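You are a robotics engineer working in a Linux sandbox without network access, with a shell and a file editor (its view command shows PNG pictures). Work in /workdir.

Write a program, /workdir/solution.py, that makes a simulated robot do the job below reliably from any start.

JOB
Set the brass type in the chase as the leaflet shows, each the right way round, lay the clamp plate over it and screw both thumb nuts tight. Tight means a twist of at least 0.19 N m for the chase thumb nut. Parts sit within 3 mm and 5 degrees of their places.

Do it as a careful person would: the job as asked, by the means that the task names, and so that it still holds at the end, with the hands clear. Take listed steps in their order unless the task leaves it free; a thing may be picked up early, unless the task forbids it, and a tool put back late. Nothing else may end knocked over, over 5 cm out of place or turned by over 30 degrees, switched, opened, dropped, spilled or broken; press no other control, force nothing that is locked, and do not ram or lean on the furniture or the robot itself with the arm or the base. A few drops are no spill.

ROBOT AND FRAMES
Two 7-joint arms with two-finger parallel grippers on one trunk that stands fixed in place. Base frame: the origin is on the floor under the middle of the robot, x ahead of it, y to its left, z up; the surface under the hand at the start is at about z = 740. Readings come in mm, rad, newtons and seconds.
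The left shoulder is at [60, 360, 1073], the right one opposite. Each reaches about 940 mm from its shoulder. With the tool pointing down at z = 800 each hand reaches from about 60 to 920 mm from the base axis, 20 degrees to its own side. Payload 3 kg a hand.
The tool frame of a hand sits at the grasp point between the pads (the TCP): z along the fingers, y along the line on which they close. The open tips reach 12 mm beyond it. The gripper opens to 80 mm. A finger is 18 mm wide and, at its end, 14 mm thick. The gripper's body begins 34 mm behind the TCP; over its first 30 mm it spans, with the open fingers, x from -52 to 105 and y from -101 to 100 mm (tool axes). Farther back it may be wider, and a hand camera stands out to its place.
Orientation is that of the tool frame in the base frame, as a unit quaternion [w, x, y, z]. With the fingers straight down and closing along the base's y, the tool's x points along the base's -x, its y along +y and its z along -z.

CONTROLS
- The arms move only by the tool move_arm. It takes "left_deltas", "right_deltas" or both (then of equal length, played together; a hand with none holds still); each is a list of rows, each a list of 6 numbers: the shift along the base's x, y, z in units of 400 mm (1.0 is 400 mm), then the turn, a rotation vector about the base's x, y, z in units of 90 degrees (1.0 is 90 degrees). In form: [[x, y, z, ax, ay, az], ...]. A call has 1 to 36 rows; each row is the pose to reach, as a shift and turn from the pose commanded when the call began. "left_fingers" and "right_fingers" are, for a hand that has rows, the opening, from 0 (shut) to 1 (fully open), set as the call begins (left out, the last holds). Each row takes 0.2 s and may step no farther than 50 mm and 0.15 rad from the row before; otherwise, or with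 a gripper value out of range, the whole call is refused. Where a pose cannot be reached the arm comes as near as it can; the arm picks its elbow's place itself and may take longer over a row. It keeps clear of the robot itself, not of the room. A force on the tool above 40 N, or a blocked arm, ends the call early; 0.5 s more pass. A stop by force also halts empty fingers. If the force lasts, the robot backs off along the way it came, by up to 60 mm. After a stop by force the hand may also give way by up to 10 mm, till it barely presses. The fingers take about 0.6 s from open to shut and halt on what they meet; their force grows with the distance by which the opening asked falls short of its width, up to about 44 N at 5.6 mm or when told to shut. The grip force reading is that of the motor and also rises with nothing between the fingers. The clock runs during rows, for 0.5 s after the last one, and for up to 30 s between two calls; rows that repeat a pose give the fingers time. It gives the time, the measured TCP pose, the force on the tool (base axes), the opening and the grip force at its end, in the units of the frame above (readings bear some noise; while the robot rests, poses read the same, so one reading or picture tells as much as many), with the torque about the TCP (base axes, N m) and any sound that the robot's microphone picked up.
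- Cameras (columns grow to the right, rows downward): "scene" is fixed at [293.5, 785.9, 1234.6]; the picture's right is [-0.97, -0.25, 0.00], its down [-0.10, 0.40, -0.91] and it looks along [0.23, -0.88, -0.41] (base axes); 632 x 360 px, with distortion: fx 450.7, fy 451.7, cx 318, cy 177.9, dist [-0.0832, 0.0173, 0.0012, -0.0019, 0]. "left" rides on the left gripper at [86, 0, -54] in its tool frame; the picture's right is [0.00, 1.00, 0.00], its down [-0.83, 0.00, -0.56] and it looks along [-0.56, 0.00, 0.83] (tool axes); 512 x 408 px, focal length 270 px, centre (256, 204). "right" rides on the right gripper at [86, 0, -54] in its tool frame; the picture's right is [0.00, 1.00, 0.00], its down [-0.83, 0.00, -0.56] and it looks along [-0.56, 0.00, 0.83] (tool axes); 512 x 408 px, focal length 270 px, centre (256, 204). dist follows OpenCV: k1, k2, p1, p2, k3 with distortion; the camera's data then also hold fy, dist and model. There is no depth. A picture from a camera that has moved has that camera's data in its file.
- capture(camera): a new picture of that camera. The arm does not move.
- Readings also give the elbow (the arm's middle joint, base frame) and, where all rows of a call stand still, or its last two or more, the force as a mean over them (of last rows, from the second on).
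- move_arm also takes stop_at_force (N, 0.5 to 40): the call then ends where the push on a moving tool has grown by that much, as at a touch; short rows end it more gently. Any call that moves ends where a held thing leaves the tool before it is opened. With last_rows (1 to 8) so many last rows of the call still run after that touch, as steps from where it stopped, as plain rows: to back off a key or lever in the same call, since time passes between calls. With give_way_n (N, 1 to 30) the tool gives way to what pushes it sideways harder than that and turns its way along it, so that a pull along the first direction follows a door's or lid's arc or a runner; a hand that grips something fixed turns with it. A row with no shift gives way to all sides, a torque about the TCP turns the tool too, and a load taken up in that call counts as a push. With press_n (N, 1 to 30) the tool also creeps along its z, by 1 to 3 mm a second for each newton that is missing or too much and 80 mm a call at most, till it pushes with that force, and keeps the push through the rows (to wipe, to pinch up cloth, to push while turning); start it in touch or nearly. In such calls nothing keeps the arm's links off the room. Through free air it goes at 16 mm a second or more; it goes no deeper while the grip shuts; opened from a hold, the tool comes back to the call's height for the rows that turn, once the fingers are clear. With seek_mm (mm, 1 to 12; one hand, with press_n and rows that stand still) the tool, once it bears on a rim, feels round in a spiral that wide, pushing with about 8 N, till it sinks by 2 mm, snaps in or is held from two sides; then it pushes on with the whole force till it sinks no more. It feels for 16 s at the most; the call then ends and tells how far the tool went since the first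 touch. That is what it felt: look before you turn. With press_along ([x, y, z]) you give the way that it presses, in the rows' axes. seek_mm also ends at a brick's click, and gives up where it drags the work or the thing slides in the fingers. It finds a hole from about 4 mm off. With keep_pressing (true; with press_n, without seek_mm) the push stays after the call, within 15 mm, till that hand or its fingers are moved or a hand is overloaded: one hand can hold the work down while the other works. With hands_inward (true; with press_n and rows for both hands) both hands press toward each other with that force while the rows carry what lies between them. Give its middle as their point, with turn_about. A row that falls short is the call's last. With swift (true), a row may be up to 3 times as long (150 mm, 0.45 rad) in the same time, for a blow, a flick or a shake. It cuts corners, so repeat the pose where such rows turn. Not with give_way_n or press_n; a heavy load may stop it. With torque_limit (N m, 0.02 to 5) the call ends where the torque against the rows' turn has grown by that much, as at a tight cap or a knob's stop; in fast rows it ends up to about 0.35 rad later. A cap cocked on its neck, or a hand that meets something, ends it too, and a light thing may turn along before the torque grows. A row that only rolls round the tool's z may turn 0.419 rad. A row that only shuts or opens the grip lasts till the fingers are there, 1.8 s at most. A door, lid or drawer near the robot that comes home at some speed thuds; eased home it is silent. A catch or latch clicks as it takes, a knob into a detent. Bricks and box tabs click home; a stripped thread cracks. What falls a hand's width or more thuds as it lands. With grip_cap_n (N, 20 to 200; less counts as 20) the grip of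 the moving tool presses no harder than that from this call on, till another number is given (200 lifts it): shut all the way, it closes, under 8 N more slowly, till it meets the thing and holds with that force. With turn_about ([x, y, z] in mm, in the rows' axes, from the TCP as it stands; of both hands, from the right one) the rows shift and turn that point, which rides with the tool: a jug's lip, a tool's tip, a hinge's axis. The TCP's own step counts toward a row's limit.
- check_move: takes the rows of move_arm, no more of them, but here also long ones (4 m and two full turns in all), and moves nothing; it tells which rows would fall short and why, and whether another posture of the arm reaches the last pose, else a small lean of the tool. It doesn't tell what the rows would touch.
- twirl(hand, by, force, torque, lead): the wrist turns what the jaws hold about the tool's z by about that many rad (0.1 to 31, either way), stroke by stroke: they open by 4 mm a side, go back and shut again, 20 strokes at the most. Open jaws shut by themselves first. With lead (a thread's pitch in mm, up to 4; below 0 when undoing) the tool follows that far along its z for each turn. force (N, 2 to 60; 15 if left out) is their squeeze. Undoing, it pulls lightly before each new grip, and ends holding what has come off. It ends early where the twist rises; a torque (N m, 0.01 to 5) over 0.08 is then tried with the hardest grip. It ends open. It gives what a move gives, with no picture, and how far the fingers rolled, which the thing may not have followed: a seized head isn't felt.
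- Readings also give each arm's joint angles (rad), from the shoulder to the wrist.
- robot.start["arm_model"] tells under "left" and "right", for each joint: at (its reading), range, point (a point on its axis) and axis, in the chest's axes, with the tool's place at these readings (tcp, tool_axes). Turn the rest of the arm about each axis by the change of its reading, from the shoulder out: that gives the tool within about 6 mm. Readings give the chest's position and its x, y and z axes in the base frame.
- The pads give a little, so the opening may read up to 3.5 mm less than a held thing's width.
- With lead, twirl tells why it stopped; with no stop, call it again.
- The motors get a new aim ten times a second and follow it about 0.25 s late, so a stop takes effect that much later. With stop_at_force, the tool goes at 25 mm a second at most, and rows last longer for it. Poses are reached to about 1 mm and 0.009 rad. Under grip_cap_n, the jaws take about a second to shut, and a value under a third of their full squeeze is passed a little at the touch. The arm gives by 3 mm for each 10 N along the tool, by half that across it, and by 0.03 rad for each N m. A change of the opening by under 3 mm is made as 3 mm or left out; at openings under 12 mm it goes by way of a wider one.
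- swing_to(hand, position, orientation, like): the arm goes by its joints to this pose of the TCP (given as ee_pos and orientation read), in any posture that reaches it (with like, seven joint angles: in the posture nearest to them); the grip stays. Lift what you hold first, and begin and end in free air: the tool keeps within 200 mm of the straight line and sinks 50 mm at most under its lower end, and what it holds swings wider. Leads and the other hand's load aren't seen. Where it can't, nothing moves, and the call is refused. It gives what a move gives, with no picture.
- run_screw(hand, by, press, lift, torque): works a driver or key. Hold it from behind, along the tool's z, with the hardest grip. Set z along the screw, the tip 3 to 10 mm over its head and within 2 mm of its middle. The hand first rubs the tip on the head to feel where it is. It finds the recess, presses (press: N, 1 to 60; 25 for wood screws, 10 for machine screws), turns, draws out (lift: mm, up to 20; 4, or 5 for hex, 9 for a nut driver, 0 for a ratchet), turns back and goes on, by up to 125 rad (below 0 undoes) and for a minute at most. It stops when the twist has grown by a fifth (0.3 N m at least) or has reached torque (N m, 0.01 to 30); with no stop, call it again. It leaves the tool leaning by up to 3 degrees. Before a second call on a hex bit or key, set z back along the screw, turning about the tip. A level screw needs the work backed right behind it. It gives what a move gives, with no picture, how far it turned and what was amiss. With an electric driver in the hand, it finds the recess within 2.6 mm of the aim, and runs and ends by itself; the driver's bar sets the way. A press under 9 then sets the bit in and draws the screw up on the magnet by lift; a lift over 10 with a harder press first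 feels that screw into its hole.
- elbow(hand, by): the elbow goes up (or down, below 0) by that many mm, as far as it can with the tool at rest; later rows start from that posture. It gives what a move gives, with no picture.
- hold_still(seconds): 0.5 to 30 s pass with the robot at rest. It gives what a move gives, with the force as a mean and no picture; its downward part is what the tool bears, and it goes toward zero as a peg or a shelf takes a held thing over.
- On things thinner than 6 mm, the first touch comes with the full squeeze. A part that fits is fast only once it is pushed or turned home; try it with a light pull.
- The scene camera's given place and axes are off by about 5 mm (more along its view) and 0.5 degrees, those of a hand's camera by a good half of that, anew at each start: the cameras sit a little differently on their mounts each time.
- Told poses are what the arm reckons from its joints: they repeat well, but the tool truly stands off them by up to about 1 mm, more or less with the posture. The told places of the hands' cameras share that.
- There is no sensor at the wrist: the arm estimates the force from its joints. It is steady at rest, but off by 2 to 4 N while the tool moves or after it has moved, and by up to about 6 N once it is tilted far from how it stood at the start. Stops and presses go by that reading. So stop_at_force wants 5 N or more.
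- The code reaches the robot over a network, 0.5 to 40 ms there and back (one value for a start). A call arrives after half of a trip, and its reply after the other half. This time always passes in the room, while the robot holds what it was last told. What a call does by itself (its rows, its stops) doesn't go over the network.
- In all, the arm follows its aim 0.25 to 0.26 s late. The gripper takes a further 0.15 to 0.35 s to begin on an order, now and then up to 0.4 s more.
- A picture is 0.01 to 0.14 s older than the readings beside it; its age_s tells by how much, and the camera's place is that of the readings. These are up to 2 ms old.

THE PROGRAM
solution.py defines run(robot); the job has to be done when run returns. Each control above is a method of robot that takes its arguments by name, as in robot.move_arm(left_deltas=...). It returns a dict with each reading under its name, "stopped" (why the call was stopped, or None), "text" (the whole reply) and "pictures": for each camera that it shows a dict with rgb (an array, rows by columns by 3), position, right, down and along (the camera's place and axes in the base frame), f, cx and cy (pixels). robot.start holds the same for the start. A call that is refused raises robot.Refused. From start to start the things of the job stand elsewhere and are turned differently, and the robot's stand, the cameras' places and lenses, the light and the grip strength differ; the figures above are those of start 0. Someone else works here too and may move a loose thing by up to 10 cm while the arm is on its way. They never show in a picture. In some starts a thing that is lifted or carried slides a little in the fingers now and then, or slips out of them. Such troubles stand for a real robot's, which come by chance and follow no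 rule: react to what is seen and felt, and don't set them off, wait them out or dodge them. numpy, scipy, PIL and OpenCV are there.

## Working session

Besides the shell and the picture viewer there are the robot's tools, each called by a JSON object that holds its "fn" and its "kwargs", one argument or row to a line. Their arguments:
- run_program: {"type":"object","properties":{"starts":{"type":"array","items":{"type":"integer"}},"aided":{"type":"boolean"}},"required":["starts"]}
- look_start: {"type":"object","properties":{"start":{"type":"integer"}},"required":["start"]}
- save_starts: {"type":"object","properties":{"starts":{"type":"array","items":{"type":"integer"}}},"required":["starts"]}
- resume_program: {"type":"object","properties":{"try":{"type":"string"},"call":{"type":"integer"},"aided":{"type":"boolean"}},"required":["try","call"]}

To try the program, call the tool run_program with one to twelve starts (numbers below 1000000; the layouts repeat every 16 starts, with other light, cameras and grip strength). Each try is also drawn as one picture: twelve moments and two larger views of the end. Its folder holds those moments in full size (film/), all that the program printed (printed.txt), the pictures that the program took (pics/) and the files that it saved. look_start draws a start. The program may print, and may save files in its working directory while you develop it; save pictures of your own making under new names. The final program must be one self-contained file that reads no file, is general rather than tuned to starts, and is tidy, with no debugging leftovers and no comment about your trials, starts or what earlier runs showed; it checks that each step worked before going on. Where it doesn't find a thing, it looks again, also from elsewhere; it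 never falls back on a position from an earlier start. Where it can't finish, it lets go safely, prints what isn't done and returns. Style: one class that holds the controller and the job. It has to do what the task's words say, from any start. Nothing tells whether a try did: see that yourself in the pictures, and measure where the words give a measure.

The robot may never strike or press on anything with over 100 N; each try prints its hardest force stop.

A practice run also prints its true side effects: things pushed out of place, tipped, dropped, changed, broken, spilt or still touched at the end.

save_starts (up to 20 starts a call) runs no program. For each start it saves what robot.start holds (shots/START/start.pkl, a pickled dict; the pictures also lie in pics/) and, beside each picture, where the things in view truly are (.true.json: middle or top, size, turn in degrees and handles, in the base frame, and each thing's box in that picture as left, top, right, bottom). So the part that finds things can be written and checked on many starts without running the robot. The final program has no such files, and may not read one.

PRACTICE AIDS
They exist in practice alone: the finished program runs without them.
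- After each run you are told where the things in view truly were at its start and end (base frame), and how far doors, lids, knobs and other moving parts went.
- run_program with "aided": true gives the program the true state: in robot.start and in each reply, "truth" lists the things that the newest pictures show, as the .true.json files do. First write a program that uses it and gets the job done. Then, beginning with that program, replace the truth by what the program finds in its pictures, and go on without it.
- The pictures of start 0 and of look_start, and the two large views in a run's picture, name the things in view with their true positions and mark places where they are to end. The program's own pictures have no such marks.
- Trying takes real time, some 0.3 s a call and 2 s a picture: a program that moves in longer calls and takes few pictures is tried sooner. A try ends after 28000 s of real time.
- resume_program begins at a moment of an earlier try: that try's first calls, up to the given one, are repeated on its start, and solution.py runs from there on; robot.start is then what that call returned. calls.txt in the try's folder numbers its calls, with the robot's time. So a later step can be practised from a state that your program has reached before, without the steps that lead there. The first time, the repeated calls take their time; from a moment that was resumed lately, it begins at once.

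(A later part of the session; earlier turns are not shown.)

```bash
cd /workdir; cat src/c_job.py
```

```text
# --------------------------------------------------------------------------------------- job

HANDS = {"right": 1, "left": -1}  # the way to which each wrist's range of turn lies
DOWN = upright()
STROKE = np.radians(36)  # a nut is turned this far to either side, so the fingers miss the type
CARRY = 44.0  # height of a carried thing's underside
NUDGES = [(0, 0), (0, 0), (0, 0.6), (0, -0.6), (-0.7, 0), (0.7, 0), (-0.7, 0.7), (0.7, -0.7)]


def kind_of(name):
    return name.split()[0]


def slot(kind):
    """Where a piece goes along the chase: close to its neighbour, which leaves room for the last."""
    k = ROW.index(kind)
    start = POCKET - sum(WIDTH[other] + 0.3 for other in ROW[:k])
    return (start - POCKET) / 2 if kind == ROW[-1] else start - 0.3 - WIDTH[kind] / 2


def grasps(kind):
    """The ways to hold a kind of thing; those that are plain can take it to its place."""
    def way(cost, plain, width, opening, tips, x=0.0, y=0.0, yaw=0, pitch=0, spin=0):
        yaw, pitch, spin = np.radians([yaw, pitch, spin])
        tool = upright(x, y, tips + 4 + 7 * abs(np.sin(pitch)), yaw, pitch) @ flat(z=-8)
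        return SimpleNamespace(cost=cost + 20 * abs(pitch), plain=plain, width=width,
                               opening=opening, tool=tool, spin=flat(yaw=spin))

    leans = (0, -10, 10, -18, 18, -25, -31, -37)
    if kind == "nut":
        return [way(8 - slack / 2, pitch == 0, 26, 26 + slack, 2.5, 0, 0, yaw, pitch, spin)
                for slack, yaw, pitch, spin in product((14, 7), (0, 180), leans, range(0, 360, 20))]
    if kind == "plate":
        return [way(abs(x) / 4 + abs(y) / 2 + tips + 2, True, 48, 62 + 1.5 * abs(y), tips, x, y,
                    yaw, pitch, spin)
                for tips, x, y, yaw, pitch, spin in product(
                    (-2, 1.5), (0, -22, 22, -44, 44), (0, -6, 6, -12, 12), (0, 180),
                    (0, -8, 8, -15, 15), (0, 180))]
    return [way(tips - slack / 2 + (yaw % 180) / 30, pitch == yaw % 180 == 0, width, width + slack,
                tips, -2 * (yaw % 180 == 0), 0, yaw, pitch)
            for slack, tips, yaw, pitch in product((13, 7), (8.5, 12.5), (0, 90, 180, 270), leans)
            for width in [WIDTH[kind] if yaw % 180 else 22]]


class Typesetter:
    """Finds the parts with the hand cameras and assembles the chase, one hand at a time."""

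    def __init__(self, robot):
        self.robot = robot
        self.state = robot.start  # the latest readings
        self.hand = "right"  # the hand at work; the other one is parked
        chest = np.array(robot.start["chest position"])
        self.shoulder = {hand: chest + (60, -360 * side, 0) for hand, side in HANDS.items()}
        self.fix = {hand: np.eye(4) for hand in HANDS}  # how each camera sits off its told place
        self.offset = {hand: np.zeros(3) for hand in HANDS}  # from told tool to the camera's frame
        self.chases = {}  # the chase as each hand measures it
        self.things = {}  # name -> pose
        self.scores = {}  # name -> how well it was seen
        self.lost = {}  # kind -> where it was last
        self.placed = {}  # name -> pose in the chase
        self.tight = []  # the studs whose nut is tight
        self.held, self.in_hand = None, None  # name and pose in the tool frame
        self.nuts_seen = 0

    # ---- moving

    @property
    def chase(self):
        return self.chases[self.hand]

    @property
    def table(self):
        return self.chase[2, 3] if self.hand in self.chases else TABLE

    @property
    def tool(self):
        w, *xyz = self.reading("orientation")
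        return pose(self.reading("ee_pos") + self.offset[self.hand],
                    Rotation.from_quat([*xyz, w]).as_rotvec())

    def reading(self, name):
        return self.state[f"{self.hand}_{name}"]

    def wrist(self, hand, T):
        """The yaw in the middle of the wrist's range at T, and how far T is turned from it."""
        x, y, _ = T[:3, 3] - self.shoulder[hand]
        middle = np.arctan2(y, x) + HANDS[hand] * np.pi / 4
        return middle, wrap(yaw_of(T) - middle)

    def strain(self, hand, T):
        """0 for a pose that the arm reaches with ease, 1 and more at and past its limits."""
        x, y, z = carry(inv(T), self.shoulder[hand])
        stretch = np.hypot(np.hypot(x, y) - 88, z + 210)
        return max(0, (stretch - 660) / 52, (abs(self.wrist(hand, T)[1]) - 2.1) / 0.6)

    def route(self, stations, step=40.0, turn=0.14):
        """The poses that lead through the stations, turning the way that the wrist can go."""
        places = []
        for T in stations:
            yaw = sum(self.wrist(self.hand, T))
            places.append(np.r_[T[:3, 3], yaw, turn_of(flat(yaw=-yaw) @ T @ DOWN)])
        poses = []
        for a, b in zip(places, places[1:]):
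            d = b - a
            n = int(max(norm(d[:3]) / step, (abs(d[3]) + norm(d[4:])) / turn)) + 1
            poses += [flat(*p[:4]) @ pose(turn=p[4:]) @ DOWN for p in np.linspace(a, b, n + 1)[1:]]
        return poses

    def rows(self, poses):
        start = self.tool
        return [[*((T[:3, 3] - start[:3, 3]) / 400).tolist(),
                 *(turn_of(T @ inv(start)) / (np.pi / 2)).tolist()] for T in poses]

    def move(self, *stations, step=40.0, turn=0.14, **stop):
        """Move the tool through the stations. Tells whether the stop asked for ended the move."""
        poses = self.route([self.tool, *stations], step, turn)
        for k in range(0, len(poses), 20):
            rows = self.rows(poses[k:k + 20])
            rows += rows[-1:] * (2 if k + 20 >= len(poses) else 0)
            self.state = self.robot.move_arm(**{f"{self.hand}_deltas": rows}, **stop)
            if self.held and self.reading("gripper_width") < 8:
                raise RuntimeError(f"the {kind_of(self.held)} slipped out of the fingers")
            if self.state["stopped"]:
                if stop:
                    return True
                raise RuntimeError(self.state["stopped"])
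        if norm(self.tool[:3, 3] - poses[-1][:3, 3]) > 8:
            raise RuntimeError(f"the {self.hand} arm fell short")
        return False

    def feel(self, goal, step=4.0):
        """Move slowly, and stop at a touch."""
        return self.move(goal, step=step, stop_at_force=7)

    def grip(self, opening):
        self.state = self.robot.move_arm(**{f"{self.hand}_deltas": [[0.0] * 6],
                                            f"{self.hand}_fingers": min(opening / 80, 1.0)})
        return self.reading("gripper_width")

    def can_follow(self, stations):
        rows = self.rows(self.route([self.tool, *stations], step=300, turn=1.2))
        reply = self.robot.check_move(**{f"{self.hand}_deltas": rows})
        return "every row is in reach" in reply["text"]

    def obstacles(self, but=None):
        return np.vstack([np.zeros((0, 3))] + [carry(T, TOPS[kind_of(name)])
                                               for name, T in self.things.items()
                                               if name not in (but, self.held)])

    def room(self, T, opening, points):
        """The gap between the hand at T and these points; 0 where it would graze the table."""
        boxes = fingers(opening) + PALM
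        if min(carry(T, corners(box))[:, 2].min() for box in boxes) < self.table + 1:
            return 0.0
        return gap(T, boxes, points)

    def safe_way(self, start, goal):
        """Stations from start to goal above the parts, drawn back where the leaflet is near."""
        below = -self.in_hand[2, 3] if self.held else -30
        level = self.table + CARRY - below
        ends = [raised(T, max(0, level - T[2, 3])) for T in (start, goal)]
        points, opening = self.obstacles(), self.reading("gripper_width")
        wanted = min(12, *(self.room(T, opening, points) - 1 for T in ends))
        for back in (0, 60, 120, 180):
            stations = [ends[0], *(flat(-back) @ T for T in ends if back), ends[1]]
            if all(self.room(T, opening, points) >= wanted for T in self.route(stations)):
                break
        return stations + [goal]

    def travel(self, goal):
        self.move(*self.safe_way(self.tool, goal), step=30.0 if self.held else 45.0)

    def park(self):
        start = self.tool
        home = upright(400, -430 * HANDS[self.hand], self.table + 260)
        self.move(*self.safe_way(start, raised(home, -120))[:-1], home, step=45.0)
        self.raise_elbow()

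    def raise_elbow(self):
        self.state = self.robot.elbow(hand=self.hand, by=300)

    def use(self, hand):
        if hand != self.hand:
            self.park()
            self.hand = hand

    # ---- looking

    def look(self):
        picture = self.robot.capture(camera=self.hand)["pictures"][self.hand]
        view = make_view(picture, self.reading("gripper_width"), self.fix[self.hand])
        self.offset[self.hand] = (view.told @ inv(MOUNT))[:3, 3] - self.reading("ee_pos")
        view.hand = self.hand
        return view

    def aim(self, hand, point, distance, yaw, pitch):
        """The tool pose from which the camera faces a point; yaw counts from the arm's line."""
        x, y, _ = point - self.shoulder[hand]
        eye = upright(*point, np.arctan2(y, x) + HANDS[hand] * np.radians(yaw), np.radians(pitch))
        eye[:3, :3] = eye[:3, :3] @ MOUNT[:3, :3]
        return eye @ flat(z=-distance) @ inv(MOUNT)

    def look_at(self, point, distance):
        """A view of the point with whichever hand gets there, or None."""
        points = self.obstacles()
        near = sorted(HANDS, key=lambda hand: norm(point - self.shoulder[hand])
                      - 80 * (hand == self.hand))
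        for (yaw, pitch), hand in product([(0, -25), (170, -25), (0, -10), (0, 5), (0, 20)], near):
            T = self.aim(hand, point, distance, yaw, pitch)
            if self.strain(hand, T) < 0.8 and self.room(T, 80, points) > 20:
                self.use(hand)
                if self.can_follow(self.safe_way(self.tool, T)):
                    self.travel(T)
                    return self.look()
        return None

    def hide_placed(self, view):
        for name in self.placed:
            view = without(view, self.things[name], BOXES[kind_of(name)])
        return view

    def survey(self):
        """Find the chase from high up, calibrate both cameras on it, then find the rest."""
        views = []
        for self.hand in HANDS:
            views.append(self.look())
            self.park()
        posts = [(380, 230, -20), (620, 270, -12), (560, -30, 0), (430, -30, -10), (640, 60, 10)]
        for hand in ("left", "right"):
            self.use(hand)
            for k, (x, y, pitch) in enumerate(posts):
                if k < 3 or "chase" not in self.things:
                    eye = upright(x, -y * HANDS[hand], TABLE + 335, 0, np.radians(pitch))
                    self.move(eye @ pose(-MOUNT[:3, 3]), step=45.0)
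                    views.append(self.look())
                    self.seek_chase(views[-1])
        if "chase" not in self.things:
            raise RuntimeError("the chase was not found")
        for view in views:
            self.seek_leaflet(view)
        for hand in ("right", "left"):
            self.use(hand)
            views += self.calibrate_hand()
        self.scores.pop("leaflet", None)
        for view in views:
            view.eye = view.told @ self.fix[view.hand]
            self.seek_leaflet(view)
        for view in views:
            self.scan(view)

    def note(self, name, T, score):
        """Keep a sighting if it is the best so far, or if the thing has plainly been moved."""
        shifted = name in self.things and apart(T, self.things[name]) > 15 and score > 0.88
        if shifted or score > self.scores.get(name, 0):
            self.things[name], self.scores[name] = T, score

    def forget(self, name):
        self.lost[kind_of(name)] = self.things.pop(name)
        self.scores.pop(name, None)
        self.placed.pop(name, None)

    def seek_chase(self, view):
        for stripe in red_stripes(view, TABLE + FLOOR, 200):
            T, score = fit(view, "base", stripe @ flat(0, 38, -FLOOR), (6, 6, 3, 0, 0, 0.04),
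                           (8, 4, 2, 1.5))
            if score > 0.85 and in_sight(view, T):
                self.note("chase", T, score)

    def seek_leaflet(self, view):
        for stripe in red_stripes(view, self.table + SHEET[2, 3], 155):
            T, score = fit(view, "leaflet", raised(stripe, -SHEET[2, 3]), (6, 6, 0.5, 0, 0, 0.03),
                           (10, 6, 3, 2))
            if score > 0.75 and in_sight(view, T @ SHEET @ flat(y=30)):
                self.note("leaflet", T, score)

    def calibrate_hand(self):
        points = self.obstacles()
        for distance in (165, 200):
            views = []
            for yaw, pitch in ((-70, 0), (0, 20), (0, -25), (75, 0), (165, -25)):
                T = self.aim(self.hand, self.things["chase"][:3, 3], distance, yaw, pitch)
                if (self.strain(self.hand, T) < 1 and self.room(T, 80, points) > 10
                        and self.can_follow(self.safe_way(self.tool, T))):
                    self.travel(T)
                    views.append(self.look())
            fix, chase, score = calibrate(views, self.things["chase"]) if views[2:] else (0, 0, 0)
            if score > 0.7:
                self.fix[self.hand], self.chases[self.hand] = fix, chase
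                self.things["chase"] = chase
                return views
        raise RuntimeError(f"the {self.hand} camera could not be calibrated on the chase")

    def scan(self, view):
        """Note the loose parts that this view shows."""
        view = self.hide_placed(view)
        if "leaflet" in self.things:
            view = without(view, self.things["leaflet"] @ SHEET, [PAGE], 8)
        table = self.chases[view.hand][2, 3]
        for x, y in brass_spots(view, table + 13):
            kind, T, score = name_brass(view, flat(x, y, table))
            if score < 0.76:
                continue
            if kind == "nut":
                known = [name for name in self.loose("nut") if apart(T, self.things[name]) < 20]
                self.nuts_seen += not known
                self.note(known[0] if known else f"nut {self.nuts_seen}", T, score)
            elif kind not in self.placed:
                self.note(kind, T, score)
        if "plate" not in self.things:
            below = view.eye[:3, 3] + view.eye[:3, 2] * (table - view.eye[2, 3]) / view.eye[2, 2]
            T, _ = match(view, "plate", all_round(flat(*below[:2], table + 18), 5, 180), 270)
            T, score = fit(view, "plate", T, (5, 5, 6, 0, 0, 0.06), (6, 4, 2, 1.5))
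            if score > 0.75 and all(in_sight(view, T @ flat(x)) for x in (-STUD, STUD)):
                self.note("plate", T, score)
                self.things.setdefault("rest", flat(*T[:2, 3], table, yaw_of(T)))

    def loose(self, kind):
        return [name for name in self.things if kind_of(name) == kind and name not in self.placed]
< truncated lines 321-339 >
...= "nut" else (0, -0.1, 0.1))]
        T, _ = match(view, kind, turns, 9)
        sigma = (2, 2, 2 if kind == "plate" else 0.5, 0, 0, 0 if kind == "nut" else 0.08)
        T, score = fit(view, kind, T, sigma, (2, 1.5) if kind in WIDTH else (6, 3, 2, 1.5))
        if score < (0.8 if kind in WIDTH else 0.6):
            self.forget(name)
            self.scan(view)
            raise RuntimeError(f"the {kind} is not where it was")
        self.things[name], self.scores[name] = T, score

    def measure_chase(self, view):
        view = self.hide_placed(view)
        if self.held:
            view = without(view, self.tool @ self.in_hand, BOXES[kind_of(self.held)], 2)
        T, score = fit(view, "chase", self.chase, (1, 1, 0.3, 0, 0, 0.004), (4, 2, 1.5))
        if score > 0.6:
            self.chases[self.hand] = T

    def measure_hold(self, view):
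        """Measure how the held thing sits in the fingers, in which it may have slid."""
        kind, tool = kind_of(self.held), self.tool
        view = view if kind == "plate" else self.hide_placed(view)
        sigma = (3, 3, 3, *(0.005 + 0.15 * abs(self.in_hand[1, :3])))
        reaches, enough = ((2, 1.5), 0.8) if kind in WIDTH else ((6, 3, 2, 1.5), 0.7)
        fits = [fit(view, kind, tool @ self.in_hand, sigma, reaches)]
        for pitch in np.radians([0, -8, 8, -16, 16, -26, 26]):
            if max(score for _, score in fits) > enough:
                break
            T, _ = match(view, kind, [tool @ pose(turn=(0, pitch, 0)) @ self.in_hand], 12)
            fits.append(fit(view, kind, T, sigma, reaches))
        T, score = max(fits, key=lambda f: f[1])
        if score < enough - 0.15:
            raise RuntimeError(f"cannot see how the {kind} sits in the fingers")
        self.in_hand = inv(tool) @ T

    # ---- taking and putting down

    def delivers(self, hand, grasp, kind, goal):
        """How hard it is for the hand to bring a thing so held to its goal in the chase."""
        swings = (-STROKE, STROKE) if kind == "nut" else (0,)
        tools = [self.chases[hand] @ goal @ flat(yaw=yaw) @ grasp.tool for yaw in swings]
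        return max(self.strain(hand, T) for T in tools) if grasp.plain else np.inf

    def options(self, name, goal):
        """All ways to take a thing, the best first; those that need no second grip lead."""
        kind, points, found = kind_of(name), self.obstacles(but=name), []
        for hand, grasp in product(HANDS, grasps(kind)):
            T = self.things[name] @ grasp.spin @ grasp.tool
            strains = self.strain(hand, T), self.delivers(hand, grasp, kind, goal)
            direct = strains[1] < 1
            if strains[0] < 1 and (direct or kind != "plate"):
                cost = (grasp.cost + 6 * strains[0] + (6 * strains[1] if direct else 40)
                        + norm(T[:3, 3] - self.shoulder[hand]) / 100
                        + abs(self.wrist(hand, T)[1]) / 2)
                found.append(SimpleNamespace(hand=hand, grasp=grasp, direct=direct, tool=T, cost=cost))
        roomy = []
        for option in sorted(found, key=lambda option: option.cost):
            if len(roomy) > 12 and option.cost > roomy[0].cost + 20:
                break
            room = self.room(option.tool, option.grasp.opening, points)
            if room > 1.5:
                option.cost += 3 * max(0, 7 - room)
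                roomy.append(option)
        return sorted(roomy, key=lambda option: option.cost)

    def free_spots(self, name, near):
        """Poses on the bare table for a thing, the nearest first."""
        points = np.vstack([self.obstacles(but=name), carry(self.chase, TOPS["chase"])])
        spots = grid(380, 740, -330, 330, 30, self.table).reshape(-1, 3)
        for spot in sorted(spots, key=lambda p: sum(norm(p - T[:3, 3]) for T in near)):
            if norm((points - spot)[:, :2], axis=1).min() > (115 if name == "plate" else 50):
                yield from all_round(flat(*spot), 30)

    def stopover(self, name, option, goal):
        """A place to put a thing down from which a plain grip takes it on to its goal."""
        kind, points = kind_of(name), self.obstacles(but=name)
        onward = [(hand, grasp) for hand, grasp in product(HANDS, grasps(kind))
                  if self.delivers(hand, grasp, kind, goal) < 0.9]
        for spot in self.free_spots(name, (option.tool, self.chase)):
            T = spot @ option.grasp.tool
            if (self.strain(option.hand, T) < 0.4 and self.room(T, 50, points) > 8
                    and any(self.strain(hand, spot @ grasp.spin @ grasp.tool) < 0.2
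                            for hand, grasp in onward)):
                return spot
        return None

    def fetch(self, kind, goal):
        """End with a thing of this kind held so that it can be brought to its goal."""
        for _ in range(3):
            choices = sorted(((option, name) for name in self.find(kind)
                              for option in self.options(name, goal)[:12]), key=lambda c: c[0].cost)
            for option, name in choices:
                self.use(option.hand)
                spot = self.chase @ goal if option.direct else self.stopover(name, option, goal)
                if spot is None:
                    continue
                above = [raised(T, 60) for T in (option.tool, spot @ option.grasp.tool)]
                if self.can_follow([above[0], option.tool, *above, raised(above[1], -60)]):
                    break
            else:
                raise RuntimeError(f"no hand can take the {kind}")
            self.pick(name, option.grasp)
            if option.direct:
                return name
            self.put_down(spot)
        raise RuntimeError(f"found no grip that takes the {kind} to its place")

    def pick(self, name, grasp):
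        self.grip(grasp.opening)
        self.things[name] = self.things[name] @ grasp.spin
        self.travel(raised(self.things[name] @ grasp.tool, 70))
        view = self.look()
        self.refind(name, view)
        seen = self.things[name]
        self.scan(view)
        self.things[name] = seen
        self.move(raised(seen @ grasp.tool, 26))
        self.refind(name, self.look())
        T = self.things[name] @ grasp.tool
        if self.room(T, grasp.opening, self.obstacles(but=name)) < 0.5:
            raise RuntimeError(f"there is no room for the fingers at the {kind_of(name)}")
        self.move(raised(T, 18))
        for _ in range(2):
            if not self.feel(T, step=5.0) or self.tool[2, 3] < T[2, 3] + 1.5:
                break
        else:
            self.forget(name)
            raise RuntimeError(f"the fingers met something on the way to the {kind_of(name)}")
        if abs(self.grip(0) - grasp.width + 0.7) > 2:
            self.forget(name)
            raise RuntimeError(f"the fingers missed the {kind_of(name)}")
        self.held, self.in_hand = name, inv(self.tool) @ self.things[name]
        self.in_hand[1, 3] = 0
        self.move(raised(self.tool, 15), step=8.0)
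        self.measure_hold(self.look())

    def release(self):
        """Let go, no wider than needed, and lift the hand off."""
        name, self.held = self.held, None
        if name:
            self.things[name] = self.tool @ self.in_hand
        self.grip(self.reading("gripper_width") + 10)
        self.move(raised(self.tool, 45), step=15.0)

    def put_down(self, spot):
        self.travel(raised(spot, CARRY) @ inv(self.in_hand))
        self.move(raised(spot, 15) @ inv(self.in_hand))
        self.measure_hold(self.look())
        self.feel(raised(spot, -3) @ inv(self.in_hand))
        name = self.held
        self.release()
        self.things[name] = spot

    def let_go(self):
        """After a mishap: put down what is held, and get the hand clear."""
        name = self.held
        if name and self.reading("gripper_width") > 8:
            try:
                grasp = inv(self.in_hand)
                self.put_down(next(T for T in self.free_spots(name, [self.tool])
                                   if self.strain(self.hand, T @ grasp) < 0.5))
                return
            except (RuntimeError, StopIteration, self.robot.Refused):
                if self.held and self.reading("gripper_width") > 8:
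                    self.feel(raised(self.tool, self.table + 13 - self.tool[2, 3]))
        self.release()
        if name:
            self.forget(name)

    # ---- assembling

    def steer(self):
        view = self.look()
        self.measure_hold(view)
        self.measure_chase(view)

    def bring(self, T, z, step=4.0):
        """Ease the held thing to the pose T in the chase at height z. Tells of a touch."""
        return self.feel(self.chase @ raised(T, z - T[2, 3]) @ inv(self.in_hand), step)

    def held_pose(self):
        return inv(self.chase) @ self.tool @ self.in_hand

    def attempts(self, goal, edge):
        """Lower the held thing to its goal past an edge at that height, nudged anew each time."""
        self.travel(self.chase @ raised(goal, CARRY - goal[2, 3]) @ inv(self.in_hand))
        self.steer()
        for dx, dy in NUDGES:
            aim = flat(dx, dy) @ goal
            if tilt_of(self.chase @ aim @ inv(self.in_hand) @ DOWN) > 0.33:
                raise RuntimeError(f"the {kind_of(self.held)} has turned in the fingers")
            self.bring(aim, edge + 9, step=5.0)
            self.steer()
            if not any(self.bring(aim, edge + z) for z in (5, 2.5)):
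                self.bring(aim, goal[2, 3] - 2, step=2.0)
                yield self.held_pose()
            self.move(raised(self.tool, max(3, edge + 9 - self.held_pose()[2, 3])), step=8.0)
        raise RuntimeError(f"the {kind_of(self.held)} does not go into its place")

    def inspect(self, name, view, goal):
        """Tell whether a thing lies at its goal in the chase, and note it as placed if so."""
        kind = kind_of(name)
        self.placed[name], self.things[name] = goal, self.chase @ goal
        self.measure_chase(view)
        T = match(view, kind, [self.chase @ goal], 3)[0] if kind in WIDTH else self.chase @ goal
        T, score = fit(view, kind, T, (2, 2, 3, 0.03, 0.03, 0 if kind == "nut" else 0.05),
                       (2, 1.5) if kind in WIDTH else (4, 2, 1.5))
        off = inv(self.chase @ goal) @ T
        self.things[name], self.placed[name] = T, inv(self.chase) @ T
        return (score > (0.8 if kind in WIDTH else 0.55) and norm(off[:2, 3]) < 2.4
                and abs(off[2, 3]) < 2.2 and norm(turn_of(off)) < 0.06)

    def set_type(self, kind):
        goal = flat(slot(kind), 0, FLOOR)
        k = ROW.index(kind)
        start = self.placed[ROW[k - 1]][0, 3] - WIDTH[ROW[k - 1]] / 2 if k else POCKET
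        entry = flat(max(start - WIDTH[kind] / 2 - 2.3, (start - POCKET) / 2), 0, FLOOR)
        self.fetch(kind, goal)
        for T in self.attempts(entry, FLOOR + 5.5):
            if T[2, 3] < FLOOR + 2.2:
                break
        if kind != ROW[-1]:
            self.bring(goal, T[2, 3] + 0.3, step=1.0)
        self.release()
        if not self.inspect(kind, self.look(), goal):
            self.forget(kind)
            raise RuntimeError(f"the {kind} does not sit in its place")

    def lay_plate(self):
        sides = [self.placed[kind][1, 3] for kind in ROW]
        goal = flat(0.2, np.clip((max(sides) + min(sides)) / 2, -0.3, 0.3), SEAT)
        self.fetch("plate", goal)
        for T in self.attempts(goal, FLOOR + FACE):
            if T[2, 3] < SEAT + 3.5:
                break
        self.release()
        if not self.inspect("plate", self.look(), goal):
            self.forget("plate")
            raise RuntimeError("the plate does not lie flat on the chase")

    def fit_nut(self, stud):
        goal = flat(stud, 0, STUD_TIP - 1)
        name = self.fetch("nut", goal)
        for T in self.attempts(goal @ flat(yaw=STROKE), STUD_TIP):
            self.move(self.chase @ T @ flat(z=-0.7, yaw=-2 * STROKE) @ inv(self.in_hand))
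            if self.holds_fast():
                break
        self.placed[name], self.held = goal, None
        self.things[name] = self.chase @ goal
        self.screw_down(goal)
        self.release()
        if not self.inspect(name, self.look(), flat(stud, 0, SEAT + 6)):
            raise RuntimeError("the nut is not down on the plate")
        self.tight.append(stud)

    def holds_fast(self):
        """A light pull shows whether the thread has taken."""
        before = self.tool[2, 3]
        self.move(raised(self.tool, 3.5), step=2.0)
        risen = self.tool[2, 3] - before
        self.move(raised(self.tool, -2.8), step=2.0)
        return risen < 1.6

    def screw_down(self, goal):
        """Turn the nut stroke by stroke, and in small steps once it bears, till it is tight."""
        nut = self.held_pose()
        grasp = upright(z=14.5, yaw=0 if self.in_hand[1, 1] > 0 else np.pi)
        x, y, z = nut[:3, 3]
        bearing, twists = False, []
        for _ in range(60):
            self.grip(35)
            self.move(self.chase @ flat(x, y, max(z, SEAT + 6), STROKE) @ grasp)
            if abs(self.grip(0) - 25) > 2:
                raise RuntimeError("the nut is no longer on its stud")
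            left = 2 * STROKE
            while left > 0.05:
                start, by = self.tool, min(left, 0.07) if bearing else left
                stopped = self.move(start @ flat(z=LEAD * by / (2 * np.pi), yaw=by), turn=0.1,
                                    **({} if bearing else {"torque_limit": 0.3}))
                turned = wrap(yaw_of(start) - yaw_of(self.tool))
                left -= turned if stopped else by
                z -= LEAD * turned / (2 * np.pi)
                bearing = bearing or stopped
                twists.append(self.reading("wrist_torque")[2])
                if sum(twist > 1.7 * TIGHT for twist in twists) >= 3:
                    return
            bearing = bearing and max(twists[-18:]) > TIGHT
        raise RuntimeError("the nut does not get tight")

    def run(self):
        steps = [("the survey of the table", self.survey)]
        steps += [(f"type {kind}", lambda kind=kind: self.set_type(kind)) for kind in ROW]
        steps += [("the clamp plate", self.lay_plate)]
        steps += [(f"the {side} nut", lambda stud=stud: self.fit_nut(stud))
                  for side, stud in (("right", STUD), ("left", -STUD))]
        for k, (title, step) in enumerate(steps):
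            for _ in range(6):
                try:
                    step()
                    break
                except (RuntimeError, self.robot.Refused) as trouble:
                    print(f"{title}: {trouble}")
                    self.let_go()
            else:
                print("Not done:", ", ".join(title for title, _ in steps[k:]))
                break
        else:
            print("The type is set, the plate is on and both nuts are tight.")
        self.park()


def run(robot):
    Typesetter(robot).run()
```

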